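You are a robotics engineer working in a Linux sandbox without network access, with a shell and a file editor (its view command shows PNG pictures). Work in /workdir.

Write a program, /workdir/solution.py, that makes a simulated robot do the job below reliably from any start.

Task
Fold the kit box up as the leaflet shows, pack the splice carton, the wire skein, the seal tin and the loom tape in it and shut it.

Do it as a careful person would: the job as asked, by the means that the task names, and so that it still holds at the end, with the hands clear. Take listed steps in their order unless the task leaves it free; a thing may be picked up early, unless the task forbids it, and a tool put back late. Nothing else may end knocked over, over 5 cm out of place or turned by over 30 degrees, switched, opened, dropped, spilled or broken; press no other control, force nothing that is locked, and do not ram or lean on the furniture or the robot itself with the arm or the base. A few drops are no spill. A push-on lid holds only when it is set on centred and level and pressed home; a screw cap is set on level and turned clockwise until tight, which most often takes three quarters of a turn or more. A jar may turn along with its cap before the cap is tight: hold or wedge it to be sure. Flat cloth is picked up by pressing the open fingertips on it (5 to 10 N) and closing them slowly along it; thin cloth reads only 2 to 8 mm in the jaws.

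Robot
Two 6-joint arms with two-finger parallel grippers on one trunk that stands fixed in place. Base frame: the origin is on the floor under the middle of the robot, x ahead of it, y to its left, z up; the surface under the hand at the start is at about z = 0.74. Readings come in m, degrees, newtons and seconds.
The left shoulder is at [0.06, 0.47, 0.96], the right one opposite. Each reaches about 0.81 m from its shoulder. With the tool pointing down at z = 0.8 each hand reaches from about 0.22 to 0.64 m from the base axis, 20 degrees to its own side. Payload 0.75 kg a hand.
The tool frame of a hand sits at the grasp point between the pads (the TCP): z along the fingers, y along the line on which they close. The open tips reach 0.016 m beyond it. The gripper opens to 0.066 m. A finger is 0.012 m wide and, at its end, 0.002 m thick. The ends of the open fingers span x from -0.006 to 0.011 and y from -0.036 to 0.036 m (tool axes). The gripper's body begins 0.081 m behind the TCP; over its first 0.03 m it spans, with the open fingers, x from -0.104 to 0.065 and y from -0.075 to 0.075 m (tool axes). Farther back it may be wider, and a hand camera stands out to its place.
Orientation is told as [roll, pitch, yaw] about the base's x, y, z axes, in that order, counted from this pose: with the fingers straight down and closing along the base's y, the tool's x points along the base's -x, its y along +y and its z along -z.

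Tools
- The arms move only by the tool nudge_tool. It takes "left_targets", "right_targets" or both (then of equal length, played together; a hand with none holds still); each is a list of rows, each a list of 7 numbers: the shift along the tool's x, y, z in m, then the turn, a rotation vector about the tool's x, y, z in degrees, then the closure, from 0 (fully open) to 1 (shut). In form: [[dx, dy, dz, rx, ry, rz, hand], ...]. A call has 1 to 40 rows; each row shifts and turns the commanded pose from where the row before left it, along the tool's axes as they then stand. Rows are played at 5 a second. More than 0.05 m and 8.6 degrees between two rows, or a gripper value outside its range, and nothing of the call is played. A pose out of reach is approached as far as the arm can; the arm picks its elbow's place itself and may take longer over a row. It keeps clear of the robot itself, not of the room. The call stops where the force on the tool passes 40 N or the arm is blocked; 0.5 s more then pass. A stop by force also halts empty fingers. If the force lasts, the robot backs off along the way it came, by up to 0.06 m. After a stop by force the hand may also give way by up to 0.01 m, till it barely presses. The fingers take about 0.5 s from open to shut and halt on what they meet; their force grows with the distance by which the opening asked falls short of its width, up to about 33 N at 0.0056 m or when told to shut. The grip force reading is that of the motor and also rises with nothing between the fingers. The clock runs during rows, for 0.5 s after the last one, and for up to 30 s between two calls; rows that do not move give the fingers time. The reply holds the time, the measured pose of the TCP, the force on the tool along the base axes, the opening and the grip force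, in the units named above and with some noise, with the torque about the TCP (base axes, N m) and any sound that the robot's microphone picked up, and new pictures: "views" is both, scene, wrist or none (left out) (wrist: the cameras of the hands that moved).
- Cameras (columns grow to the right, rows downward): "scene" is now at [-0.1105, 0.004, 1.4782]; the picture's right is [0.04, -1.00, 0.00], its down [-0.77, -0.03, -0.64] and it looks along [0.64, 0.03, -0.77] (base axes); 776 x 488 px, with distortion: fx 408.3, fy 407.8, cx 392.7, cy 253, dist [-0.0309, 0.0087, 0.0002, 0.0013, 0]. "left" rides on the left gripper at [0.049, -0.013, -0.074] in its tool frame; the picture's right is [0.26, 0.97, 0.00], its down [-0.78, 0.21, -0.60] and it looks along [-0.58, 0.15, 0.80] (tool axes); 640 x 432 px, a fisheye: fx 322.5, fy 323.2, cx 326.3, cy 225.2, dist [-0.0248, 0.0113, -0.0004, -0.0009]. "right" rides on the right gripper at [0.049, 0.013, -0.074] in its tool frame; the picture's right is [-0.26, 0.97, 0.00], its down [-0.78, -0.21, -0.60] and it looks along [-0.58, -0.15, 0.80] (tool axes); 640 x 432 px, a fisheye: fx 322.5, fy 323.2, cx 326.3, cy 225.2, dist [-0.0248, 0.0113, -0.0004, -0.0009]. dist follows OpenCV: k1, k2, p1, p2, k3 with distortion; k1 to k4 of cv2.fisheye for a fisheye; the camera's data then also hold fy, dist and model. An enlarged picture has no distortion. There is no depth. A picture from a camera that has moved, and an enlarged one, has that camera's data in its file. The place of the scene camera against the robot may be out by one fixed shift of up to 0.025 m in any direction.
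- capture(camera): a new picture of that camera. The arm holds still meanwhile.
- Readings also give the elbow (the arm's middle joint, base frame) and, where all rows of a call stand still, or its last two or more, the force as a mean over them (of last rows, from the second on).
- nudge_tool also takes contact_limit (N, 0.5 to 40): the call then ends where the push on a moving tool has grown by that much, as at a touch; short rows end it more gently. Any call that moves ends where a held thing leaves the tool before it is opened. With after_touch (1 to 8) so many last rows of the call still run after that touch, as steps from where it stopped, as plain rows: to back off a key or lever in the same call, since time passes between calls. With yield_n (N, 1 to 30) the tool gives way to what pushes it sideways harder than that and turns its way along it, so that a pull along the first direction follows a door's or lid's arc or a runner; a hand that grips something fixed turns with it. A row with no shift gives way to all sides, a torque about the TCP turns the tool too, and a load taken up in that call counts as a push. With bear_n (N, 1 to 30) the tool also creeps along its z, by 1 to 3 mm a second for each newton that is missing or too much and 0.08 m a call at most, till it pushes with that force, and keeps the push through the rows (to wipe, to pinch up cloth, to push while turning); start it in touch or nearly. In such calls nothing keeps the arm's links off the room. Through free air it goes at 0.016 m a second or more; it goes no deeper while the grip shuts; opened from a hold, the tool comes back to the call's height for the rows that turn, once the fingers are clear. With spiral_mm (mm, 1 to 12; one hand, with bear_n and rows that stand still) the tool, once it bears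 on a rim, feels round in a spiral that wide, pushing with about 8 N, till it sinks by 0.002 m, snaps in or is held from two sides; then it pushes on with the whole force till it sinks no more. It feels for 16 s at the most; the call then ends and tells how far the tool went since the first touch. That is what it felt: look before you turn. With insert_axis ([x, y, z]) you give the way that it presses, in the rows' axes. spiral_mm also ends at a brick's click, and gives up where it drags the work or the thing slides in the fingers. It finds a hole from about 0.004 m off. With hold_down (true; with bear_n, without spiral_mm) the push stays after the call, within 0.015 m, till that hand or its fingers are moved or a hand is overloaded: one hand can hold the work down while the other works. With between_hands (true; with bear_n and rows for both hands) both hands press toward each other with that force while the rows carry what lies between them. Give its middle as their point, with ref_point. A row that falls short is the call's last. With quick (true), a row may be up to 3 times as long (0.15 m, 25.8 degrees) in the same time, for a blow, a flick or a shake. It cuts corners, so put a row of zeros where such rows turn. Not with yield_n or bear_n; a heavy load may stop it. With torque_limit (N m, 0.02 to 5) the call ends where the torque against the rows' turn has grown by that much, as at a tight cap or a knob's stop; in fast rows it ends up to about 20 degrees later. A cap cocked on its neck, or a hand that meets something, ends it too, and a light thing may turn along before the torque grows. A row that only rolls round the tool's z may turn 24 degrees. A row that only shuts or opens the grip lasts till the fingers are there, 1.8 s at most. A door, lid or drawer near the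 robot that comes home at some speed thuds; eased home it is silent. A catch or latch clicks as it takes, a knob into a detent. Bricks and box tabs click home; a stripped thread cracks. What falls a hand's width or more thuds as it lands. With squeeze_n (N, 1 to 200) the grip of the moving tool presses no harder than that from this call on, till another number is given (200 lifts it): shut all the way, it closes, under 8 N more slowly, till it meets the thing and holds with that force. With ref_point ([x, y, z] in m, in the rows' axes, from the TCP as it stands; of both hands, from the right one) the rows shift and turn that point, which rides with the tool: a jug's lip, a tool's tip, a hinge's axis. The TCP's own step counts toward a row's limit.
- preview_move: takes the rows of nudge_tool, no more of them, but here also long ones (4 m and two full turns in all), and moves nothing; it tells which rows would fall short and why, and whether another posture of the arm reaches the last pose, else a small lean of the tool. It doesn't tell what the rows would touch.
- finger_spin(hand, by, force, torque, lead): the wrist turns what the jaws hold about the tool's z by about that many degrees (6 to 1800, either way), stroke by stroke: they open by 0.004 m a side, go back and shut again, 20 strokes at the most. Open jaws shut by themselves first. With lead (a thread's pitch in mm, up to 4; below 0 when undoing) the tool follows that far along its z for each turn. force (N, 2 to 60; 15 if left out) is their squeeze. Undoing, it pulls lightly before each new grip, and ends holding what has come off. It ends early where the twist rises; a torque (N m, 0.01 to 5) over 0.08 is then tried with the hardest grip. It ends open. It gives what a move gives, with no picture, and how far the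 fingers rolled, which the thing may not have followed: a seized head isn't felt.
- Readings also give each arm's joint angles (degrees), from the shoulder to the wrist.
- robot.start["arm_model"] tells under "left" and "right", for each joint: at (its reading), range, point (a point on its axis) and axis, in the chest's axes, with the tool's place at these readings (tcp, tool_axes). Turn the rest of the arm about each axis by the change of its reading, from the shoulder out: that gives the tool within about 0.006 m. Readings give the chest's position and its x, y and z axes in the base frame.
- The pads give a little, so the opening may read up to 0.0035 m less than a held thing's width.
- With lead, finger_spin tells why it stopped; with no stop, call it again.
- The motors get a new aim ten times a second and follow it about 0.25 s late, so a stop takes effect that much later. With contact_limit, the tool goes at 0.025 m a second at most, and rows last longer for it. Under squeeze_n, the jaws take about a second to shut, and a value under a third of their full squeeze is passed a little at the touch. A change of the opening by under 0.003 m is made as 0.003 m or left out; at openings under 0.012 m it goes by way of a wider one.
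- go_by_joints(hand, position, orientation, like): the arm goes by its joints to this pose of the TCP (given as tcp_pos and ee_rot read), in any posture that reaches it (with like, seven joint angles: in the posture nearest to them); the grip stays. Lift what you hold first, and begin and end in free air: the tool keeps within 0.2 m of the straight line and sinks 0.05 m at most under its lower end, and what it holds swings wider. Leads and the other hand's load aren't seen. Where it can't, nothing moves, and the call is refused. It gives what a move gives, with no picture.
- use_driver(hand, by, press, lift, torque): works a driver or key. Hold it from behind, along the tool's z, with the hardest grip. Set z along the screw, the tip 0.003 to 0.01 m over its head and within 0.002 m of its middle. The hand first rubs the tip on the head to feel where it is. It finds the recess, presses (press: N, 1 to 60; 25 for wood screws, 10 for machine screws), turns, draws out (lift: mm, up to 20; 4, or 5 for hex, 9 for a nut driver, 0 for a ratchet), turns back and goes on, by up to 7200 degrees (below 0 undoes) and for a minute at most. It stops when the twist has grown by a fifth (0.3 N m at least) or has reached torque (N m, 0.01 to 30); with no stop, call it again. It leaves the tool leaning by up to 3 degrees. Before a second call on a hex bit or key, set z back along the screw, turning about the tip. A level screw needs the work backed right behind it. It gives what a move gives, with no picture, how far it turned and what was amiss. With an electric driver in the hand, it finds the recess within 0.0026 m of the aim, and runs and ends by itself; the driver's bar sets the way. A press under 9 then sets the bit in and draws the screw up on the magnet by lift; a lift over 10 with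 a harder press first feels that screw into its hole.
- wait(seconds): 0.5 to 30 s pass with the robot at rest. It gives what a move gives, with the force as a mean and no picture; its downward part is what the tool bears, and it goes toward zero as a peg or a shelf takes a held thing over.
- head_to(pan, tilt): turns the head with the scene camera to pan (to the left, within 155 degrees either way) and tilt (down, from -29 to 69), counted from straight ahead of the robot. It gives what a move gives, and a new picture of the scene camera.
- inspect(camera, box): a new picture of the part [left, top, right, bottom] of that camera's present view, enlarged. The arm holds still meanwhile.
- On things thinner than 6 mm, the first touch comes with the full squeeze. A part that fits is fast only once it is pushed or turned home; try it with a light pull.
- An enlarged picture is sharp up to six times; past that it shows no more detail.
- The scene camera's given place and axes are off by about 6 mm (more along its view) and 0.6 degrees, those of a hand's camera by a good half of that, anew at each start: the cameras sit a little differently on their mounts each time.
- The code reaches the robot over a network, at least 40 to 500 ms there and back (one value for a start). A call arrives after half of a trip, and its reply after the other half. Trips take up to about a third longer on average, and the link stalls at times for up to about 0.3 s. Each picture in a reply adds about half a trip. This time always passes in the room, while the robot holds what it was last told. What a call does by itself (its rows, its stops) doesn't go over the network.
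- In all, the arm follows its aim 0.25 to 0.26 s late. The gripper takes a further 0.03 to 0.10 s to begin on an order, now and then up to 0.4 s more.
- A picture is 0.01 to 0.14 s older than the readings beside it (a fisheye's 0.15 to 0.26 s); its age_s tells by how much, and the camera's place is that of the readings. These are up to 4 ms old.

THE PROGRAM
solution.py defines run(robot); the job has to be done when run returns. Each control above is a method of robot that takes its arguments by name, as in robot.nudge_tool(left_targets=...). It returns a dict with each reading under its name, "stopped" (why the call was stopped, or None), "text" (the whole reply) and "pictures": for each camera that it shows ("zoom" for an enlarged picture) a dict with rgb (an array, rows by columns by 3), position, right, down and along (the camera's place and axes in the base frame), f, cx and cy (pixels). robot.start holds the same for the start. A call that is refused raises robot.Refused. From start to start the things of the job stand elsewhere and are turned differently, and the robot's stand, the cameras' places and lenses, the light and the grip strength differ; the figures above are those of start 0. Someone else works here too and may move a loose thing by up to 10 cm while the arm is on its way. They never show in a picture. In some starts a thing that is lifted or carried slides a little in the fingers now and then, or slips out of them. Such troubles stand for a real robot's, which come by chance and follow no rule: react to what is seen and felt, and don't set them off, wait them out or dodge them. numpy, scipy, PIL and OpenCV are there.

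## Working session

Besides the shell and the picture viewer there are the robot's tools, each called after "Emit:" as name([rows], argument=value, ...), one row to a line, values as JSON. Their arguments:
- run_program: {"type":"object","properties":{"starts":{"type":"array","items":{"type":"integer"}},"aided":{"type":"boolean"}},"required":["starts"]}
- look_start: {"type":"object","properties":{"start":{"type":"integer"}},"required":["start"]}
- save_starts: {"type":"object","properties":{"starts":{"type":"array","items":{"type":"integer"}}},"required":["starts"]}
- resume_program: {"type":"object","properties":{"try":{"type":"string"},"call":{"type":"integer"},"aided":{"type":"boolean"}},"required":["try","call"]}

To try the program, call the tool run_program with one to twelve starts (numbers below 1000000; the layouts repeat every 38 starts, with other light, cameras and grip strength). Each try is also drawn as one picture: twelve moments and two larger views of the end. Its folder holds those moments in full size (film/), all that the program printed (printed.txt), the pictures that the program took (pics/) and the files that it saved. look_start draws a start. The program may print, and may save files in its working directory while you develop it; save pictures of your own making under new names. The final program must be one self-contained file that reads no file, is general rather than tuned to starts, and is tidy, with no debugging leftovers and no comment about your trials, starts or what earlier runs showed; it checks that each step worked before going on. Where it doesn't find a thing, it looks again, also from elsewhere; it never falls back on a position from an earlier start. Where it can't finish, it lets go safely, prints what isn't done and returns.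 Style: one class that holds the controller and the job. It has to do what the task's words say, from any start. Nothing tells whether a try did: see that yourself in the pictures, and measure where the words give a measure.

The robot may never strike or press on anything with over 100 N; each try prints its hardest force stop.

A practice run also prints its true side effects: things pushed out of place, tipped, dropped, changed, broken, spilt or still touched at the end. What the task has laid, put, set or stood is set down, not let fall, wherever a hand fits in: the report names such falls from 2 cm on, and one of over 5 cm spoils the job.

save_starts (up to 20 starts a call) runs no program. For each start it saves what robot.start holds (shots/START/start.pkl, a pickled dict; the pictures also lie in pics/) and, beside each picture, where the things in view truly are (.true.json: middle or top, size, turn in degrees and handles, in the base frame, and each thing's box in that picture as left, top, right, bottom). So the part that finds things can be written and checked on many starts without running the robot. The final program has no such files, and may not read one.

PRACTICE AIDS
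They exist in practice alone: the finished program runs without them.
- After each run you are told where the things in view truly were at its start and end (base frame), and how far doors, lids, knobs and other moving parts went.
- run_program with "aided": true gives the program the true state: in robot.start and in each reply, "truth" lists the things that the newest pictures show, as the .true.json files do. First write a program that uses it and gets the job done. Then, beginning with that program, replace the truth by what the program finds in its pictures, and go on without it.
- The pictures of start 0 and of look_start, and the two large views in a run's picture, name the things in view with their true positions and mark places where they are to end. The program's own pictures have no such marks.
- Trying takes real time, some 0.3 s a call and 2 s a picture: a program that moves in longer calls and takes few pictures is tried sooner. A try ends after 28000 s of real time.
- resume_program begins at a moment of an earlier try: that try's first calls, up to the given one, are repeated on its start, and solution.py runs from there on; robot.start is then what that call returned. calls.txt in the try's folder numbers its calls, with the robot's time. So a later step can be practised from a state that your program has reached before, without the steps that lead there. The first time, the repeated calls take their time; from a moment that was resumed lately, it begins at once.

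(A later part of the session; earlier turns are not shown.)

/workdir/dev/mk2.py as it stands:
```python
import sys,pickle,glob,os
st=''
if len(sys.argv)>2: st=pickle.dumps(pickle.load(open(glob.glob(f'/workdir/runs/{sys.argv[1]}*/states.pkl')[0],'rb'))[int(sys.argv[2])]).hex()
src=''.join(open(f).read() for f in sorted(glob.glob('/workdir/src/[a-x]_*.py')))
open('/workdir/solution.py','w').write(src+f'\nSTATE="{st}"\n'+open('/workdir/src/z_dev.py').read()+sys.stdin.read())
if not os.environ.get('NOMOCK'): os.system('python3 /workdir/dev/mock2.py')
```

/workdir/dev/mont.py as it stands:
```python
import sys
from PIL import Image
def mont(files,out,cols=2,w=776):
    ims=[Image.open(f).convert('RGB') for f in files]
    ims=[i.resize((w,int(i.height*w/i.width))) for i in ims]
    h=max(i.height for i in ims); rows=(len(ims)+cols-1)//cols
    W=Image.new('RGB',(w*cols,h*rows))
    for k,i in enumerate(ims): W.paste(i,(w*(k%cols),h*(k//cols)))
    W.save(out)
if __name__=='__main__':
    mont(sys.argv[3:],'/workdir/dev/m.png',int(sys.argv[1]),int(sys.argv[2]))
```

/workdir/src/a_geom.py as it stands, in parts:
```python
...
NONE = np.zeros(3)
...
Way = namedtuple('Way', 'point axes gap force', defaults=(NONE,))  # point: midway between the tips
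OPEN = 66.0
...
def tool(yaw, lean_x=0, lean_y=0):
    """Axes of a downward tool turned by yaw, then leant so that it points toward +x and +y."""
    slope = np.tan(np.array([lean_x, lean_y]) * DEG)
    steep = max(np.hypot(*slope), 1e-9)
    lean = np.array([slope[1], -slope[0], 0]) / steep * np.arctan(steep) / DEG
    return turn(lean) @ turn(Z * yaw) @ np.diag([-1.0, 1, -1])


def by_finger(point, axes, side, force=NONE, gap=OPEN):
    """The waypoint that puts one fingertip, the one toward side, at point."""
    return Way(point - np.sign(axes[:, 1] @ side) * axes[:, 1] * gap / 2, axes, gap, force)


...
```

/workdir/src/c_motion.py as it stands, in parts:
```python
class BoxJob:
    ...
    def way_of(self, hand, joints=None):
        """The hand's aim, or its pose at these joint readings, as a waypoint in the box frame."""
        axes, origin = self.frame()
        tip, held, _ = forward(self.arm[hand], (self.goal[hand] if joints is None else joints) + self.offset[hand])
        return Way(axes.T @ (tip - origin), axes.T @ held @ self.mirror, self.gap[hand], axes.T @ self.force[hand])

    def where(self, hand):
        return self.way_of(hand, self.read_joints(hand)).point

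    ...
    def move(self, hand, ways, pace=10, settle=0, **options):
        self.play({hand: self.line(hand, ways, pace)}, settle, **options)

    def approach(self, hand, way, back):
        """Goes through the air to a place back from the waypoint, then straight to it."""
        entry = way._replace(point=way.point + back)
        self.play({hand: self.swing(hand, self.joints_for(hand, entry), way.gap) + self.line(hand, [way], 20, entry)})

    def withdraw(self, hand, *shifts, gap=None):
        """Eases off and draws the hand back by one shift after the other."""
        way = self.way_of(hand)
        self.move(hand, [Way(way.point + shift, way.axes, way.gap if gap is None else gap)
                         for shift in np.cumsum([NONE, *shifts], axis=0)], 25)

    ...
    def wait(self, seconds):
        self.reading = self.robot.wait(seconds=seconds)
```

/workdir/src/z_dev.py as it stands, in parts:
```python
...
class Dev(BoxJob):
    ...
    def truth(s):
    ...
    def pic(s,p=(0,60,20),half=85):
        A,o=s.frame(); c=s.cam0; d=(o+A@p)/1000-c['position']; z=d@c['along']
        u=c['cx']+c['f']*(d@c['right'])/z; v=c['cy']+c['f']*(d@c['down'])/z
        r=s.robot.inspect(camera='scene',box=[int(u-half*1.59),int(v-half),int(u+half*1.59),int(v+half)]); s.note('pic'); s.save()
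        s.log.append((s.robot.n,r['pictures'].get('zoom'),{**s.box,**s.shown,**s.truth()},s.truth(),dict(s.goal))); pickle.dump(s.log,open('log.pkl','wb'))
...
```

```bash
cd /workdir; cat dev/mock2.py | head -60; python3 dev/mk2.py 051 126 <<'E'
def run(robot):
    j=Dev(robot,23); F,B=j.front,j.rear
    p=j.where(F)
    j.move(F,[Way(p,tool(0,8,0),12)],settle=3)
    j.withdraw(B,80*Z)
    w=Way(np.array([-62,-91,54.]),tool(0,15,-42),0)
    j.approach(B,w._replace(point=w.point+8*Z),20*Z+40*Y)
    j.pic((0,-80,30),40)
    for f in (6,12,18,22): j.move(B,[w._replace(force=-f*Z)],settle=1)
    j.pic((0,-80,30),40)
E
```

```text
"""Kinematic stand-in: reach, singularity and clearance checks for experiment scripts."""
import sys,pickle,json,os,io,contextlib,runpy,numpy as np,cv2
from scipy.spatial.transform import Rotation
from scipy.spatial import cKDTree
os.makedirs('/tmp/mock',exist_ok=True); os.chdir('/tmp/mock'); M=runpy.run_path('/workdir/solution.py'); globals().update({k:v for k,v in M.items() if not k.startswith('__')})
def boxpts(x,y,z,st=12):
    g=np.stack(np.meshgrid(*[np.linspace(a,b,int((b-a)/st)+2) for a,b in(x,y,z)],indexing='ij'),-1); m=np.ones(g.shape[:3],bool); m[1:-1,1:-1,1:-1]=0; return g[m]
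BODY=np.r_[boxpts((-22,22),(-75,75),(-110,-81)),boxpts((-104,0),(-45,45),(-150,-105)),boxpts((30,65),(-30,30),(-100,-70)),boxpts((-28,28),(-35,35),(-225,-110))]-TIP
def fingers(g): return np.array([[sx*(5.5+.36*t if t<70 else 25),sy*(g/2+w),-t] for t in range(25,97,10) for sx in(-1,0,1) for sy in(-1,1) for w in(.1*t,min(2+.46*t,36))])
def cloud(j,h,q,g):
    w=j.way_of(h,q); return w.point+BODY@w.axes.T, w.point+fingers(g)@w.axes.T
class Mock:
    mock=True
    class Refused(Exception): pass
    def __init__(s,start,st):
        s.start=pickle.load(open(f'/workdir/shots/{start}/start.pkl','rb')); s.start['truth']=json.load(open(f'/workdir/shots/{start}/pics/000_scene.true.json'))['things']; s.job=None
    def check(s,j,paths):
        s.job=j; lo=dict(sing=99,hh=99,table=99,box=99,lim=99,plat=99); who=''
        for i in range(max(map(len,paths.values()))):
            C={}
            for h in HANDS:
                q,g,_=paths[h][min(i,len(paths[h])-1)] if h in paths else (j.goal[h],j.gap[h],0); C[h]=cloud(j,h,q,g)
                if h in paths:
                    lo['sing']=min(lo['sing'],q[4]); lo['lim']=min(lo['lim'],(q-JOINT_LOW).min(),(JOINT_HIGH-q).min()); lo['table']=min(lo['table'],C[h][0][:,2].min())
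                    A,o=j.frame(); W=o+C[h][0]@A.T; lo['plat']=min(lo['plat'],np.hypot(np.maximum(W[:,0]-170,0),np.maximum(W[:,2]-830,0)).min())
                    for n,p in PANELS.items():
                        R,t=panel_frame(j.box,n); L=(C[h][0]-t)@R; d=np.linalg.norm(L-np.clip(L,p.outline.min(0),p.outline.max(0)),axis=1).min()
                        if d<lo['box']: lo['box']=d; who=n
            lo['hh']=min(lo['hh'],cKDTree(np.vstack(C['left'])).query(np.vstack(C['right']),distance_upper_bound=99)[0].min())
        f=sys._getframe(2); names=[]
        while f.f_code.co_name!='run': names.append(f.f_code.co_name); f=f.f_back
        bad={k:round(v) for k,v in lo.items() if v<dict(sing=18,hh=22,table=15,box=12,lim=5,plat=10)[k]}
        if bad: print('WARN',j.robot.n+1,names[::-1][:2],bad,who if 'box' in bad else '',[p[-1][0].round() for p in paths.values()],file=sys.stderr)
    def reply(s):
        r=dict(s.start)
        for h in HANDS if s.job else ():
            p,R,_=forward(s.job.arm[h],s.job.goal[h]); p=p+Z*max(0,740-p[2]+abs(R[2,1])*s.job.gap[h]/2); r[h+'_tcp_pos']=(p-R@TIP)/1000; r[h+'_ee_rot']=Rotation.from_matrix(R@tool(0)).as_euler('xyz',degrees=True); r[h+'_finger_gap']=max(s.job.gap[h],2)/1000
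        return r
    def nudge_tool(s,**kw):
        for h in HANDS:
            for row in kw.get(h+'_targets',[]): assert np.linalg.norm(row[:3])<=0.05 and np.linalg.norm(row[3:6])<=8.6,row
        return s.reply()
    def wait(s,**kw): return s.reply()
    inspect=capture=wait
out=io.StringIO()
try:
    with contextlib.redirect_stdout(out): run(Mock(23,None))
    print('mock ok')
except Exception as e:
    import traceback; print(out.getvalue()[-200:]); print(traceback.format_exc()[-700:])
mock ok
```

Emit:
resume_program(try="runs/051_start23", call=126, aided=true)

```text
start 23: the program ran to its end; ended at 312 s after 9 calls; force stops 0; side effects: rk box front is still touched; rk box inner is still touched; rk box left side is still touched; picture: runs/062_start23/film.png
truly, at the start (base frame, m): kit box middle [0.432, -0.057, 0.741], turned -1.0 degrees; splice carton middle [0.453, -0.357, 0.75], turned 33.0 degrees; kit box inside top [0.432, -0.056, 0.743], turned -1.0 degrees; wire skein middle [0.481, 0.477, 0.749], turned 26.0 degrees; seal tin middle [0.55, -0.429, 0.749], turned 114.0 degrees; loom tape middle [0.636, -0.446, 0.749], turned 163.0 degrees; kit box left back ear middle [0.319, 0.066, 0.741], turned to 0.0 degrees (shut 90.0, open 0.0); kit box back wall middle [0.435, 0.063, 0.741], turned to -0.0 degrees (shut 90.0, open 0.0); kit box left side middle [0.316, -0.054, 0.741], turned to 0.0 degrees (shut 90.0, open 0.0); kit box inner wall middle [0.427, -0.232, 0.741], turned to 0.0 degrees (shut 90.0, open 0.0); kit box left lid wing middle [0.332, 0.185, 0.741], turned to 0.0 degrees (shut 90.0, open 0.0); kit box wall top middle [0.428, -0.206, 0.741], turned to -0.0 degrees (shut 90.0, open 0.0); kit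 box lid middle [0.438, 0.179, 0.741], turned to 0.0 degrees (shut 90.0, open 0.0); kit box left front ear middle [0.313, -0.177, 0.741], turned to -0.0 degrees (shut 90.0, open 0.0); kit box front wall middle [0.429, -0.178, 0.741], turned to -0.0 degrees (shut 90.0, open 0.0); kit box right back ear middle [0.55, 0.06, 0.741], turned to 0.0 degrees (shut 90.0, open 0.0)
truly, at the end (base frame, m): kit box middle [0.428, -0.053, 0.743], turned -3.0 degrees; splice carton middle [0.453, -0.357, 0.75], turned 33.0 degrees; kit box inside top [0.428, -0.051, 0.745], turned -3.0 degrees; seal tin middle [0.55, -0.429, 0.749], turned 114.0 degrees; loom tape middle [0.636, -0.446, 0.749], turned 163.0 degrees; kit box wall top middle [0.422, -0.147, 0.794], turned to 48.4 degrees (shut 90.0, open 0.0); kit box inner wall middle [0.423, -0.14, 0.773], turned to 119.8 degrees (shut 90.0, open 0.0); kit box front wall middle [0.423, -0.15, 0.768], turned to 90.1 degrees (shut 90.0, open 0.0); kit box left front ear middle [0.36, -0.143, 0.767], turned to 89.7 degrees (shut 90.0, open 0.0); kit box left side middle [0.335, -0.049, 0.766], turned to 87.4 degrees (shut 90.0, open 0.0); kit box right side middle [0.52, -0.058, 0.769], turned to 87.5 degrees (shut 90.0, open 0.0); kit box left back ear middle [0.366, 0.047, 0.767], turned to 82.7 degrees (shut 90.0, open 0.0); kit box back wall middle [0.434, 0.068, 0.743], turned to 0.4 degrees (shut 90.0, open 0.0); kit box right back ear middle [0.498, 0.044, 0.77], turned to 75.7 degrees (shut 90.0, open 0.0); kit box left lid wing middle [0.334, 0.191, 0.742], turned to 0.1 degrees (shut 90.0, open 0.0); kit box lid middle [0.439, 0.183, 0.744], turned to -0.0 degrees (shut 90.0, open 0.0)
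truly, parts that move: kit box left back ear turns from 90 (shut) to 0 (open) degrees: 0 at the start, 0 to 82.7 on the way, 82.7 at the end; kit box back wall turns from 90 (shut) to 0 (open) degrees: -0 at the start, -0 to 0.4 on the way, 0.4 at the end; kit box left side turns from 90 (shut) to 0 (open) degrees: 0 at the start, 0 to 87.8 on the way, 87.4 at the end; kit box inner wall turns from 90 (shut) to 0 (open) degrees: 0 at the start, 0 to 122.2 on the way, 119.8 at the end; kit box left lid wing turns from 90 (shut) to 0 (open) degrees: 0 at the start, 0 to 0.1 on the way, 0.1 at the end; kit box wall top turns from 90 (shut) to 0 (open) degrees: -0 at the start, -0 to 56.7 on the way, 48.4 at the end; kit box lid turns from 90 (shut) to 0 (open) degrees: 0 at the start, 0 to 0 on the way, -0 at the end; kit box left front ear turns from 90 (shut) to 0 (open) degrees: -0 at the start, -0 to 89.7 on the way, 89.7 at the end
127 run r 1,-92,30 e1,1,-2 F2,3,0 g12.8 | wT=49 iW=120
130 pic | Y=-54
131 run l -66,-83,37 e-4,8,-17 F0,0,1 g0.0 | 
132 run l -70,-77,22 e-8,14,-32 F1,-1,3 g0.0 | 
133 run l -70,-76,22 e-8,15,-32 F5,-6,14 g0.0 | 
134 run l -70,-75,22 e-8,16,-32 F6,-9,16 g0.0 | 
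135 pic |
```

```bash
cd /workdir; cat dev/last.sh; dev/last.sh 2 700; ls runs | tail -3
```

```text
#!/bin/bash
# montage of the newest run's pictures: last.sh cols width [sed range]
d=$(ls -d /workdir/runs/* | tail -1); python3 /workdir/dev/mont.py ${1:-2} ${2:-640} $(ls $d/pics/*.png | grep -v /000_ | sed -n "${3:-p}")
060_start23
061_start23
062_start23
```

View /workdir/dev/m.png

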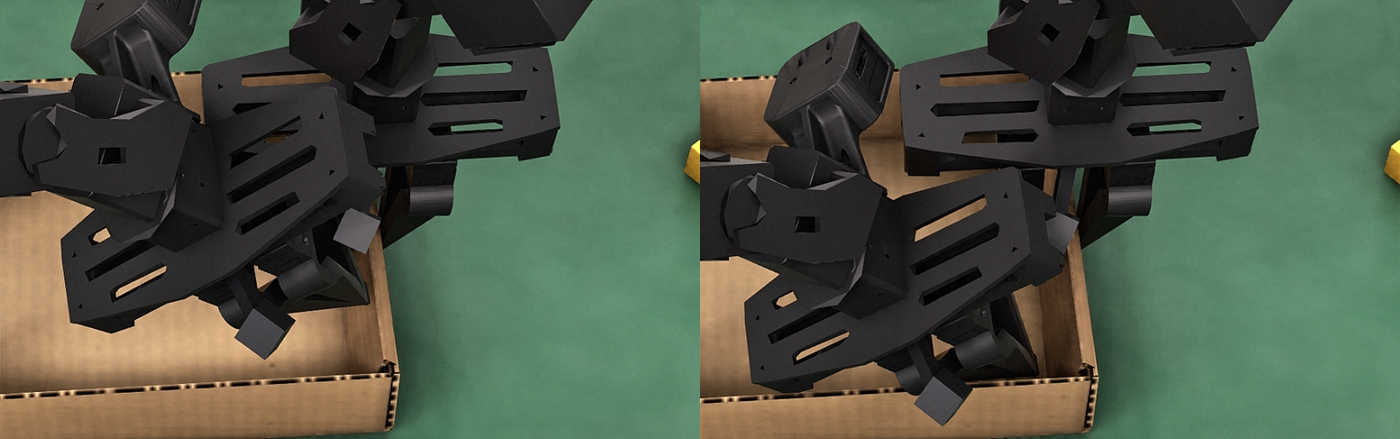

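```bash
cd /workdir; python3 dev/mk2.py 051 126 <<'E'
def run(robot):
    j=Dev(robot,23); F,B=j.front,j.rear
    p=j.where(F)
    j.move(F,[Way(p,tool(0,0,0),0)],settle=4,squeeze_n=9)
    j.withdraw(B,80*Z)
    A=tool(0,12,-50); apex=np.array([-68,-90,54.])
    w=by_finger(apex+9*A[:,2],A,-Y,gap=36)
    j.approach(B,w._replace(point=w.point+8*Z),20*Z+40*Y)
    for f in (4,8,12,16,20): j.move(B,[w._replace(force=-f*Z)],settle=1)
    j.pic((0,-80,30),40)
    j.move(F,[Way(p,tool(0,0,0),13)],settle=4)
    j.move(F,[Way(p,tool(0,0,0),30)],settle=4)
    j.withdraw(B,30*Z+30*Y,100*Y+50*Z)
    j.pic((0,-80,30),40)
E
```

```text
mock okWARN 129 ['approach'] {'box': 2} near side [array([-58., -26.,  62., -68.,  18.,   8.])]
WARN 130 ['move'] {'sing': 18, 'box': 0} near side [array([-58., -25.,  61., -70.,  18.,  10.])]
WARN 131 ['move'] {'sing': 18, 'box': 0} near side [array([-58., -25.,  61., -70.,  18.,  10.])]
WARN 132 ['move'] {'sing': 18, 'box': 0} near side [array([-58., -25.,  61., -70.,  18.,  10.])]
WARN 133 ['move'] {'sing': 18, 'box': 0} near side [array([-58., -25.,  61., -70.,  18.,  10.])]
WARN 134 ['move'] {'sing': 18, 'box': 0} near side [array([-58., -25.,  61., -70.,  18.,  10.])]
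WARN 138 ['withdraw', 'move'] {'sing': 18, 'box': 0} near side [array([-48., -50.,  92., -81.,  24.,  30.])]
```

```bash
cd /workdir; python3 dev/mk2.py 051 126 <<'E'
def run(robot):
    j=Dev(robot,23); F,B=j.front,j.rear
    p=j.where(F); T=tool(0,-8,0)
    j.move(F,[Way(p,tool(0),14)]*2+[Way(p+25*X,T,14)]); p=p+25*X
    j.move(F,[Way(p,T,0)],settle=6,squeeze_n=9)
    j.withdraw(B,80*Z)
    A=tool(0,0,-48); apex=np.array([-52,-90,54.])
    w=by_finger(apex+9*A[:,2],A,-Y,gap=36)
    j.approach(B,w._replace(point=w.point+8*Z),20*Z+40*Y)
    for f in (4,8,12,16,20): j.move(B,[w._replace(force=-f*Z)],settle=1)
    j.pic((0,-80,30),40)
    j.move(F,[Way(p,T,13)],settle=4)
    j.move(F,[Way(p,T,30)],settle=4)
    j.withdraw(B,30*Z+30*Y,100*Y+50*Z)
    j.pic((0,-80,30),40)
E
```

```text
mock ok
```

Emit:
resume_program(try="runs/051_start23", call=126, aided=true)

```text
start 23: the program ran to its end; ended at 323 s after 14 calls; force stops 0; side effects: rk box inner is still touched; picture: runs/063_start23/film.png
truly, at the start (base frame, m): kit box middle [0.432, -0.057, 0.741], turned -1.0 degrees; splice carton middle [0.453, -0.357, 0.75], turned 33.0 degrees; kit box inside top [0.432, -0.056, 0.743], turned -1.0 degrees; wire skein middle [0.481, 0.477, 0.749], turned 26.0 degrees; seal tin middle [0.55, -0.429, 0.749], turned 114.0 degrees; loom tape middle [0.636, -0.446, 0.749], turned 163.0 degrees; kit box left back ear middle [0.319, 0.066, 0.741], turned to 0.0 degrees (shut 90.0, open 0.0); kit box back wall middle [0.435, 0.063, 0.741], turned to -0.0 degrees (shut 90.0, open 0.0); kit box left side middle [0.316, -0.054, 0.741], turned to 0.0 degrees (shut 90.0, open 0.0); kit box inner wall middle [0.427, -0.232, 0.741], turned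 to 0.0 degrees (shut 90.0, open 0.0); kit box left lid wing middle [0.332, 0.185, 0.741], turned to 0.0 degrees (shut 90.0, open 0.0); kit box wall top middle [0.428, -0.206, 0.741], turned to -0.0 degrees (shut 90.0, open 0.0); kit box lid middle [0.438, 0.179, 0.741], turned to 0.0 degrees (shut 90.0, open 0.0); kit box left front ear middle [0.313, -0.177, 0.741], turned to -0.0 degrees (shut 90.0, open 0.0); kit box front wall middle [0.429, -0.178, 0.741], turned to -0.0 degrees (shut 90.0, open 0.0); kit box right back ear middle [0.55, 0.06, 0.741], turned to 0.0 degrees (shut 90.0, open 0.0)
truly, at the end (base frame, m): kit box middle [0.439, -0.06, 0.741], turned -2.0 degrees; splice carton middle [0.453, -0.357, 0.75], turned 33.0 degrees; kit box inside top [0.439, -0.058, 0.743], turned -2.0 degrees; wire skein middle [0.481, 0.477, 0.749], turned 26.0 degrees; seal tin middle [0.55, -0.429, 0.749], turned 114.0 degrees; loom tape middle [0.636, -0.446, 0.749], turned 163.0 degrees; kit box wall top middle [0.437, -0.156, 0.792], turned to 55.9 degrees (shut 90.0, open 0.0); kit box inner wall middle [0.437, -0.14, 0.774], turned to 93.9 degrees (shut 90.0, open 0.0); kit box front wall middle [0.436, -0.158, 0.766], turned to 87.5 degrees (shut 90.0, open 0.0); kit box left front ear middle [0.373, -0.152, 0.767], turned to 89.4 degrees (shut 90.0, open 0.0); kit box left back ear middle [0.377, 0.039, 0.766], turned to 82.6 degrees (shut 90.0, open 0.0); kit box right side middle [0.532, -0.063, 0.766], turned to 87.7 degrees (shut 90.0, open 0.0); kit box left side middle [0.347, -0.057, 0.766], turned to 87.8 degrees (shut 90.0, open 0.0); kit box back wall middle [0.443, 0.061, 0.741], turned to -0.0 degrees (shut 90.0, open 0.0); kit box right back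 ear middle [0.509, 0.038, 0.766], turned to 75.6 degrees (shut 90.0, open 0.0); kit box lid middle [0.446, 0.176, 0.741], turned to 0.0 degrees (shut 90.0, open 0.0)
truly, parts that move: kit box left back ear turns from 90 (shut) to 0 (open) degrees: 0 at the start, 0 to 82.7 on the way, 82.6 at the end; kit box back wall turns from 90 (shut) to 0 (open) degrees: -0 at the start, -0 to 0.1 on the way, -0 at the end; kit box left side turns from 90 (shut) to 0 (open) degrees: 0 at the start, 0 to 88.3 on the way, 87.8 at the end; kit box inner wall turns from 90 (shut) to 0 (open) degrees: 0 at the start, 0 to 122.2 on the way, 93.9 at the end; kit box left lid wing turns from 90 (shut) to 0 (open) degrees: 0 at the start, 0 to 0.1 on the way, 0.1 at the end; kit box wall top turns from 90 (shut) to 0 (open) degrees: -0 at the start, -0 to 69 on the way, 55.9 at the end; kit box lid turns from 90 (shut) to 0 (open) degrees: 0 at the start, 0 to 0.2 on the way, 0 at the end; kit box left front ear turns from 90 (shut) to 0 (open) degrees: -0 at the start, -0 to 90 on the way, 89.4 at the end
127 run r 16,-87,30 e-9,5,-2 F-8,-3,2 g14.9 | wT=45 iW=121 X=430
128 run r 17,-88,30 e-8,5,-2 F-5,-1,4 g13.5 | 
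131 run l -56,-86,36 e-4,-1,1 F0,1,8 g36.5 | wT=48 X=441 Y=-59
132 run l -56,-84,34 e-4,1,0 F0,-1,13 g37.3 | wT=54
133 run l -56,-83,33 e-4,2,-1 F0,-2,17 g38.3 | wT=59
134 run l -56,-83,33 e-4,2,-2 F2,-4,24 g38.7 | 
135 run l -56,-83,33 e-4,2,-2 F0,-2,26 g39.2 | wT=61 iW=119
136 pic | 
137 run r 26,-94,29 e2,-1,-3 F-2,-1,1 g13.3 | wT=69 iW=105 Y=-57
138 run r 27,-95,29 e2,-2,-3 F-2,-1,0 g30.2 | X=440
140 pic | wT=56 iW=94 fW=88 Y=-60
```

```bash
cd /workdir; python3 dev/mk2.py 063 135 <<'E'
def run(robot):
    j=Dev(robot,23); F,B=j.front,j.rear
    def show():
        t=j.truth(); print('    ',[t.get(k) for k in('front wall','wall top','inner wall','near front ear','far front ear','near side','far side','tilt')],j.reading[F+'_finger_gap'],j.reading[F+'_finger_force'])
    show(); j.robot.capture(camera=B)
    w=j.way_of(F); w=w._replace(point=j.where(F)); b=j.way_of(B)
    for g in (13,10,7): j.move(F,[w._replace(gap=g)],settle=6); show()
    j.robot.capture(camera=B)
    for s in (3,6,12,30): j.move(F,[w._replace(gap=0)],settle=8,squeeze_n=s); show()
    j.move(B,[b._replace(force=-26*Z)],settle=2); show()
    j.robot.capture(camera=B); j.robot.capture(camera=F)
E
```

```text
mock okWARN 137 ['move'] {'hh': 3}  [array([ 22., -78.,  87.,   0.,  91.,  25.])]
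```

Emit:
resume_program(try="runs/063_start23", call=135, aided=true)

```text
start 23: the program ran to its end; ended at 333 s after 12 calls; force stops 0; side effects: rk box front is still touched; rk box inner is still touched; rk box left side is still touched; picture: runs/064_start23/film.png
truly, at the start (base frame, m): kit box middle [0.432, -0.057, 0.741], turned -1.0 degrees; splice carton middle [0.453, -0.357, 0.75], turned 33.0 degrees; kit box inside top [0.432, -0.056, 0.743], turned -1.0 degrees; wire skein middle [0.481, 0.477, 0.749], turned 26.0 degrees; seal tin middle [0.55, -0.429, 0.749], turned 114.0 degrees; loom tape middle [0.636, -0.446, 0.749], turned 163.0 degrees; kit box left back ear middle [0.319, 0.066, 0.741], turned to 0.0 degrees (shut 90.0, open 0.0); kit box back wall middle [0.435, 0.063, 0.741], turned to -0.0 degrees (shut 90.0, open 0.0); kit box left side middle [0.316, -0.054, 0.741], turned to 0.0 degrees (shut 90.0, open 0.0); kit box inner wall middle [0.427, -0.232, 0.741], turned to 0.0 degrees (shut 90.0, open 0.0); kit box left lid wing middle [0.332, 0.185, 0.741], turned to 0.0 degrees (shut 90.0, open 0.0); kit box wall top middle [0.428, -0.206, 0.741], turned to -0.0 degrees (shut 90.0, open 0.0); kit box lid middle [0.438, 0.179, 0.741], turned to 0.0 degrees (shut 90.0, open 0.0); kit box left front ear middle [0.313, -0.177, 0.741], turned to -0.0 degrees (shut 90.0, open 0.0); kit box front wall middle [0.429, -0.178, 0.741], turned to -0.0 degrees (shut 90.0, open 0.0); kit box right back ear middle [0.55, 0.06, 0.741], turned to 0.0 degrees (shut 90.0, open 0.0)
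truly, at the end (base frame, m): kit box middle [0.44, -0.057, 0.741], turned -1.0 degrees; splice carton middle [0.453, -0.357, 0.75], turned 33.0 degrees; kit box inside top [0.44, -0.055, 0.743], turned -1.0 degrees; seal tin middle [0.55, -0.429, 0.749], turned 114.0 degrees; loom tape middle [0.636, -0.446, 0.749], turned 163.0 degrees; kit box wall top middle [0.437, -0.149, 0.79], turned to 73.5 degrees (shut 90.0, open 0.0); kit box inner wall middle [0.437, -0.147, 0.768], turned to 106.7 degrees (shut 90.0, open 0.0); kit box front wall middle [0.437, -0.153, 0.766], turned to 90.5 degrees (shut 90.0, open 0.0); kit box left front ear middle [0.374, -0.148, 0.766], turned to 90.0 degrees (shut 90.0, open 0.0); kit box left side middle [0.348, -0.054, 0.766], turned to 88.5 degrees (shut 90.0, open 0.0); kit box right side middle [0.532, -0.059, 0.766], turned to 88.5 degrees (shut 90.0, open 0.0); kit box left back ear middle [0.377, 0.042, 0.766], turned to 82.7 degrees (shut 90.0, open 0.0); kit box back wall middle [0.443, 0.064, 0.742], turned to -0.0 degrees (shut 90.0, open 0.0); kit box right back ear middle [0.508, 0.041, 0.766], turned to 75.6 degrees (shut 90.0, open 0.0); leaflet middle [0.749, -0.048, 0.873], turned -96.0 degrees; kit box left lid wing middle [0.34, 0.185, 0.742], turned to 0.1 degrees (shut 90.0, open 0.0)
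truly, parts that move: kit box left back ear turns from 90 (shut) to 0 (open) degrees: 0 at the start, 0 to 82.7 on the way, 82.7 at the end; kit box back wall turns from 90 (shut) to 0 (open) degrees: -0 at the start, -0 to 0.1 on the way, -0 at the end; kit box left side turns from 90 (shut) to 0 (open) degrees: 0 at the start, 0 to 88.5 on the way, 88.5 at the end; kit box inner wall turns from 90 (shut) to 0 (open) degrees: 0 at the start, 0 to 122.2 on the way, 106.7 at the end; kit box left lid wing turns from 90 (shut) to 0 (open) degrees: 0 at the start, 0 to 0.1 on the way, 0.1 at the end; kit box wall top turns from 90 (shut) to 0 (open) degrees: -0 at the start, -0 to 73.5 on the way, 73.5 at the end; kit box lid turns from 90 (shut) to 0 (open) degrees: 0 at the start, 0 to 0.2 on the way, 0.2 at the end; kit box left front ear turns from 90 (shut) to 0 (open) degrees: -0 at the start, -0 to 90 on the way, 90 at the end
     [90.5, 60.9, 118.6, None, None, 87.8, 87.9, 0] 0.0083 16.6
137 run r 28,-93,29 e1,2,0 F-2,-1,1 g13.3 | wT=69 iW=104 X=440 Y=-57
     [90.5, 69.2, 104.5, 90.0, None, 88.2, 88.3, 0] 0.0133 0.7
138 run r 28,-93,29 e1,2,0 F-5,-3,1 g11.2 | 
     [90.5, 69.2, 104.6, 90.0, None, 88.3, 88.3, 0] 0.0112 11.8
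139 run r 28,-93,28 e1,2,0 F-5,-3,3 g11.2 | 
     [90.5, 69.2, 104.7, 90.0, None, 88.3, 88.3, 0] 0.0112 11.6
141 run r 28,-93,28 e1,2,0 F-4,-3,4 g11.2 | 
     [90.5, 69.2, 104.9, 90.0, None, 88.3, 88.3, 0] 0.0112 11.9
142 run r 28,-93,28 e1,2,0 F-5,-3,4 g11.0 | 
     [90.5, 69.1, 105.2, 90.0, None, 88.3, 88.3, 0] 0.011 11.5
143 run r 28,-93,28 e1,2,0 F-5,-3,4 g11.0 | 
     [90.5, 69.0, 105.4, 90.0, None, 88.3, 88.3, 0] 0.011 11.0
144 run r 28,-94,28 e1,1,-1 F-3,-1,5 g8.5 | wT=73 iW=108 YA=-1
     [90.5, 72.7, 107.5, 90.0, None, 88.5, 88.5, 0] 0.0085 22.2
145 run l -56,-81,31 e-4,3,-3 F1,-2,32 g39.6 | 
     [90.5, 73.2, 107.0, 90.0, None, 88.5, 88.5, 0] 0.0085 21.5
```

```bash
cd /workdir; dev/last.sh 2 700
```

```text
(no output)
```

View /workdir/dev/m.png

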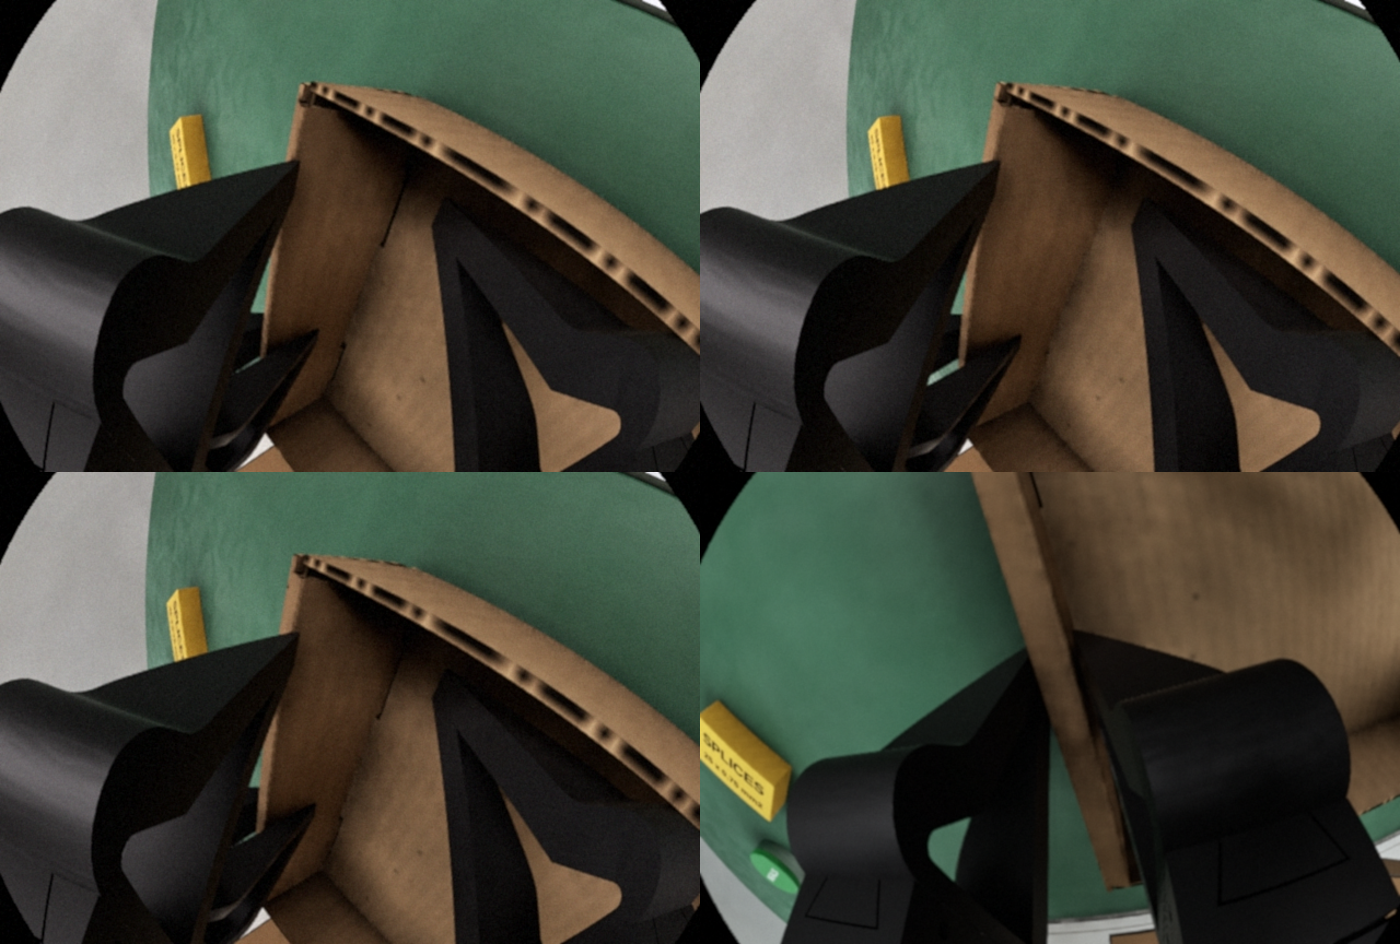

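```bash
cd /workdir; python3 dev/mk2.py 064 145 <<'E'
def run(robot):
    j=Dev(robot,23); F,B=j.front,j.rear
    def show():
        t=j.truth(); print('    ',[t.get(k) for k in('front wall','wall top','inner wall','near front ear','far front ear','near side','far side','tilt')],j.reading[F+'_finger_gap'],j.reading[F+'_finger_force'])
    w=j.way_of(F); w=w._replace(point=j.where(F)); b=j.way_of(B)
    j.move(B,[b._replace(force=-16*Z)],settle=2); show()
    for g in (20,0,20): j.move(F,[w._replace(gap=g)],settle=6,squeeze_n=200); show()
    j.move(B,[b._replace(force=-24*Z)],settle=6); show()
    j.move(B,[b._replace(force=-5*Z)],settle=2); show()
    j.withdraw(B,30*Z+30*Y,100*Y+50*Z); show()
    j.withdraw(F,NONE,NONE,80*Z,gap=OPEN); j.wait(5); show()
E
```

```text
mock okWARN 146 ['move'] {'hh': 4}  [array([-55., -21.,  50., -55.,  31.,  -7.])]
WARN 147 ['move'] {'hh': 1}  [array([ 22., -78.,  87.,   0.,  91.,  25.])]
```

Emit:
resume_program(try="runs/064_start23", call=145, aided=true)

```text
start 23: the program crashed; ended at 347 s after 7 calls; force stops 0; side effects: rk box is still touched; rk box inner is still touched; rk box left side is still touched; picture: runs/065_start23/film.png
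truly, at the start (base frame, m): kit box middle [0.432, -0.057, 0.741], turned -1.0 degrees; splice carton middle [0.453, -0.357, 0.75], turned 33.0 degrees; kit box inside top [0.432, -0.056, 0.743], turned -1.0 degrees; wire skein middle [0.481, 0.477, 0.749], turned 26.0 degrees; seal tin middle [0.55, -0.429, 0.749], turned 114.0 degrees; loom tape middle [0.636, -0.446, 0.749], turned 163.0 degrees; kit box left back ear middle [0.319, 0.066, 0.741], turned to 0.0 degrees (shut 90.0, open 0.0); kit box back wall middle [0.435, 0.063, 0.741], turned to -0.0 degrees (shut 90.0, open 0.0); kit box left side middle [0.316, -0.054, 0.741], turned to 0.0 degrees (shut 90.0, open 0.0); kit box inner wall middle [0.427, -0.232, 0.741], turned to 0.0 degrees (shut 90.0, open 0.0); kit box left lid wing middle [0.332, 0.185, 0.741], turned to 0.0 degrees (shut 90.0, open 0.0); kit box wall top middle [0.428, -0.206, 0.741], turned to -0.0 degrees (shut 90.0, open 0.0); kit box lid middle [0.438, 0.179, 0.741], turned to 0.0 degrees (shut 90.0, open 0.0); kit box left front ear middle [0.313, -0.177, 0.741], turned to -0.0 degrees (shut 90.0, open 0.0); kit box front wall middle [0.429, -0.178, 0.741], turned to -0.0 degrees (shut 90.0, open 0.0); kit box right back ear middle [0.55, 0.06, 0.741], turned to 0.0 degrees (shut 90.0, open 0.0)
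truly, at the end (base frame, m): kit box middle [0.418, -0.019, 0.758], turned -8.0 degrees; splice carton middle [0.453, -0.357, 0.75], turned 33.0 degrees; kit box inside top [0.418, -0.018, 0.76], turned -8.0 degrees; wire skein middle [0.481, 0.477, 0.749], turned 26.0 degrees; seal tin middle [0.55, -0.429, 0.749], turned 114.0 degrees; loom tape middle [0.636, -0.446, 0.749], turned 163.0 degrees; kit box inner wall middle [0.404, -0.108, 0.78], turned to 112.0 degrees (shut 90.0, open 0.0); kit box front wall middle [0.404, -0.116, 0.776], turned to 89.7 degrees (shut 90.0, open 0.0); kit box wall top middle [0.402, -0.115, 0.801], turned to 60.8 degrees (shut 90.0, open 0.0); kit box left front ear middle [0.341, -0.105, 0.772], turned to 89.6 degrees (shut 90.0, open 0.0); kit box left side middle [0.324, -0.009, 0.776], turned to 87.9 degrees (shut 90.0, open 0.0); kit box right side middle [0.507, -0.033, 0.789], turned to 87.9 degrees (shut 90.0, open 0.0); kit box left back ear middle [0.363, 0.084, 0.785], turned to 82.5 degrees (shut 90.0, open 0.0); kit box back wall middle [0.433, 0.1, 0.765], turned to -3.2 degrees (shut 90.0, open 0.0); kit box right back ear middle [0.494, 0.07, 0.795], turned to 75.4 degrees (shut 90.0, open 0.0); kit box left lid wing middle [0.344, 0.232, 0.756], turned to 0.1 degrees (shut 90.0, open 0.0)
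truly, parts that move: kit box left back ear turns from 90 (shut) to 0 (open) degrees: 0 at the start, 0 to 82.7 on the way, 82.5 at the end; kit box back wall turns from 90 (shut) to 0 (open) degrees: -0 at the start, -3.2 to 0.2 on the way, -3.2 at the end; kit box left side turns from 90 (shut) to 0 (open) degrees: 0 at the start, 0 to 88.6 on the way, 87.9 at the end; kit box inner wall turns from 90 (shut) to 0 (open) degrees: 0 at the start, 0 to 118.6 on the way, 112 at the end; kit box left lid wing turns from 90 (shut) to 0 (open) degrees: 0 at the start, 0 to 0.1 on the way, 0.1 at the end; kit box wall top turns from 90 (shut) to 0 (open) degrees: -0 at the start, -0 to 75 on the way, 60.8 at the end; kit box lid turns from 90 (shut) to 0 (open) degrees: 0 at the start, -2 to 0 on the way, -2 at the end; kit box left front ear turns from 90 (shut) to 0 (open) degrees: -0 at the start, -0 to 90 on the way, 89.6 at the end
146 run l -56,-82,32 e-4,2,-3 F1,0,11 g37.3 | 
     [90.5, 73.9, 106.3, 90.0, None, 88.5, 88.5, 0] 0.0085 21.5
147 run r 31,-95,28 e3,-1,0 F-2,-2,1 g20.5 | wT=75 iW=104
     [90.3, 75.0, 103.8, 89.8, None, 88.6, 88.6, 0] 0.0205 0.0
148 run r 30,-95,28 e2,-1,0 F-4,-2,1 g8.3 | iW=106
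     [89.9, 74.6, 105.6, 89.6, None, 88.5, 88.6, 0] 0.0083 32.4
149 run r 30,-95,28 e2,-1,0 F-1,-1,3 g19.1 | wT=56 iW=103 Y=-62
     [88.7, 56.4, 103.2, 89.5, None, 87.4, 87.4, 0] 0.0191 2.2
150 run l -58,-73,12 e-6,12,-23 F4,-6,23 g32.9 | 
     [88.8, 56.6, 103.5, 89.5, None, 87.3, 87.3, 0] 0.0189 2.0
151 run l -58,-75,15 e-6,9,-20 F-1,1,-4 g36.4 | 
     [88.9, 57.3, 103.8, 89.5, None, 87.1, 87.2, 1] 0.0189 1.4
152 withdr l -86,-26,22 e0,0,0 F0,-2,-2 g36.2 !!['stops so far: 1', 'stopped in row 8 (left hand): the arm was blocked (hand on something outside); the commanded pose is now the measured one'] | iW=112 wT=61 bW=-3 LI=-2 X=417 Y=-20 YA=-8 TI=6
Traceback (most recent call last):
  File "solution.py", line 542, in run
    j.withdraw(B,30*Z+30*Y,100*Y+50*Z); show()
    ~~~~~~~~~~^^^^^^^^^^^^^^^^^^^^^^^^
  File "solution.py", line 295, in withdraw
    self.move(hand, [Way(way.point + shift, way.axes, way.gap if gap is None else gap)
    ~~~~~~~~~^^^^^^^^^^^^^^^^^^^^^^^^^^^^^^^^^^^^^^^^^^^^^^^^^^^^^^^^^^^^^^^^^^^^^^^^^
  File "solution.py", line 285, in move
    self.play({hand: self.line(hand, ways, pace)}, settle, **options)
    ~~~~~~~~~^^^^^^^^^^^^^^^^^^^^^^^^^^^^^^^^^^^^^^^^^^^^^^^^^^^^^^^^
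  File "solution.py", line 510, in play
    try: super().play(paths,settle,**kw)
         ~~~~~~~~~~~~^^^^^^^^^^^^^^^^^^^
  File "solution.py", line 282, in play
    raise RuntimeError(f'a move was cut short ({self.reading["stopped"]})')
RuntimeError: a move was cut short (stopped in row 8 (left hand): the arm was blocked (hand on something outside); the commanded pose is now the measured one)
```

```bash
cd /workdir; sed -n '/^def run/,$p' runs/050_start23/solution.py; sed -n '/^def run/,$p' runs/053_start23/solution.py;  sed -n '/^def run/,$p' runs/055_start23/solution.py; cat runs/055_start23/printed.txt | cut -c1-160; sed -n '/^def run/,$p' runs/059_start23/solution.py; cat dev/s_sides.py
```

```text
def run(robot):
    j=Dev(robot,23); F,B=j.front,j.rear
    j.withdraw(F,50*Z)
    for n in SIDES: j.tap_side(F,n); j.note('rest')
    j.cheat()
    try: j.roll_front(F)
    except RuntimeError as e: j.pic((0,-80,30),40); return
    j.withdraw(B,100*Z); j.park(F,B); j.pic((0,-50,20),50); j.cheat()
def run(robot):
    j=Dev(robot,23); F,B=j.front,j.rear; j.box.update({'front wall':29,'wall top':12})
    j.bend(F,'inner wall',-168*Y-35*X,turn(X*90)@tool(0),{'front wall':5,'wall top':116,'inner wall':4},{'front wall':20,'wall top':66,'inner wall':0},2*Y)
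    j.cheat(**{'front wall':20,'wall top':66}); j.note('rest')
    j.pic((0,-100,30),40); j.cheat()
def run(robot):
    j=Dev(robot,23); F,B=j.front,j.rear
    try: j.roll_front(F)
    except RuntimeError as e: j.pic((0,-80,30),40); return
    j.withdraw(B,100*Z); j.park(F,B); j.pic((0,-50,20),50); j.cheat()
115 roll_f r 2,-102,54 e2,0,-2 F0,-3,-3 g66.1 | fW=45
116 roll_f r 2,-77,66 e2,1,1 F-2,-5,3 g66.1 | wT=54 fW=84 ffE=96 nfE=91
117 roll_f r -1,-79,49 e-1,3,2 F-2,-3,10 g40.1 | wT=75 iW=9 fW=91 nfE=109 ffE=118 nS=86 fS=85
118 roll_f r 0,-78,50 e0,5,11 F-6,-6,20 g35.6 | wT=87 nfE=107 nS=90 fS=92
119 roll_f r 1,-78,50 e0,0,0 F-1,0,8 g38.2 !!['stops so far: 1, the hardest at 44 N', 'stopped in row 4 (right hand): the force on the tool passed its limit at 
120 pic | 
def run(robot):
    j=Dev(robot,23); F,B=j.front,j.rear
    name='inner wall'; crease='front wall'; out=-Y; j.verbose=False
    def ax(r): return turn(Z*np.interp(r,[16,20],[-7,8]))@turn(X*np.interp(r,[4,16],[10,22]))@turn(Y*np.interp(r,[4,16],[-2,28]))@tool(0)
    axes=ax(0)
    end,miss=j.slide_to_end(F,name,0,axes); print(miss)
    def way(r,force=6):
        rotation, shift = panel_frame({**j.box, crease: r/1.745}, name); A=ax(r)
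        return by_finger(rotation @ (end - CARD / 2 * Z) + shift + miss-6*(A[:,0]-axes[:,0])-np.clip((r-30)/6,0,10)*Z, A, out, rotation @ (min(r / 12, 2.4) * Z - force * out))
    j.trace(F,name,end)
    for part in ([0,0,1,2,4],[6,8,10,12,14,16],[18,20],[25,30,35],[40,45,50],[56,62,68],[75,82,89],[96,103,110]):
        j.move(F,[way(r,np.interp(r,[20,70],[6,3])) for r in part]); j.trace(F,name,end); j.note('')
    j.move(F,[way(110*(1+2*s)/3,3*s) for s in sweep(1,0,.2)]); j.withdraw(F,25*out); j.cheat(**{crease:25}); j.note('rest')
def run(robot):
    j=Dev(robot,23); j.box.update(j.truth()); F,B=j.front,j.rear
    j.park(*HANDS); j.pic(); j.cheat()
    for s,n in((1,'far'),(-1,'near')):
        side,ear=n+' side',n+' front ear'
        j.hold(B,-s*15,25,tool(70,10,-27))
        j.cheat()
        j.scoop(F,ear,ear,s*111+4,tool(0,0,12),54,5); j.cheat(**{ear:24}); assert j.box[ear]>10
        j.verbose=s<0
        j.lever_side(F,side,ear); j.cheat(**{ear:23,side:25})
        j.push_over(F,side,-70*Y,[(55,-s*90,-s*6,18+7*s),(88,-s*18,0,8),(120,-s*18,0,8),(145,-s*35,0,5)],148)
        j.withdraw(B,100*Z); j.park(F); j.cheat(**{ear:0,side:86}); j.verbose=True
    j.park(B); j.pic((0,0,20),60); j.cheat()
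```

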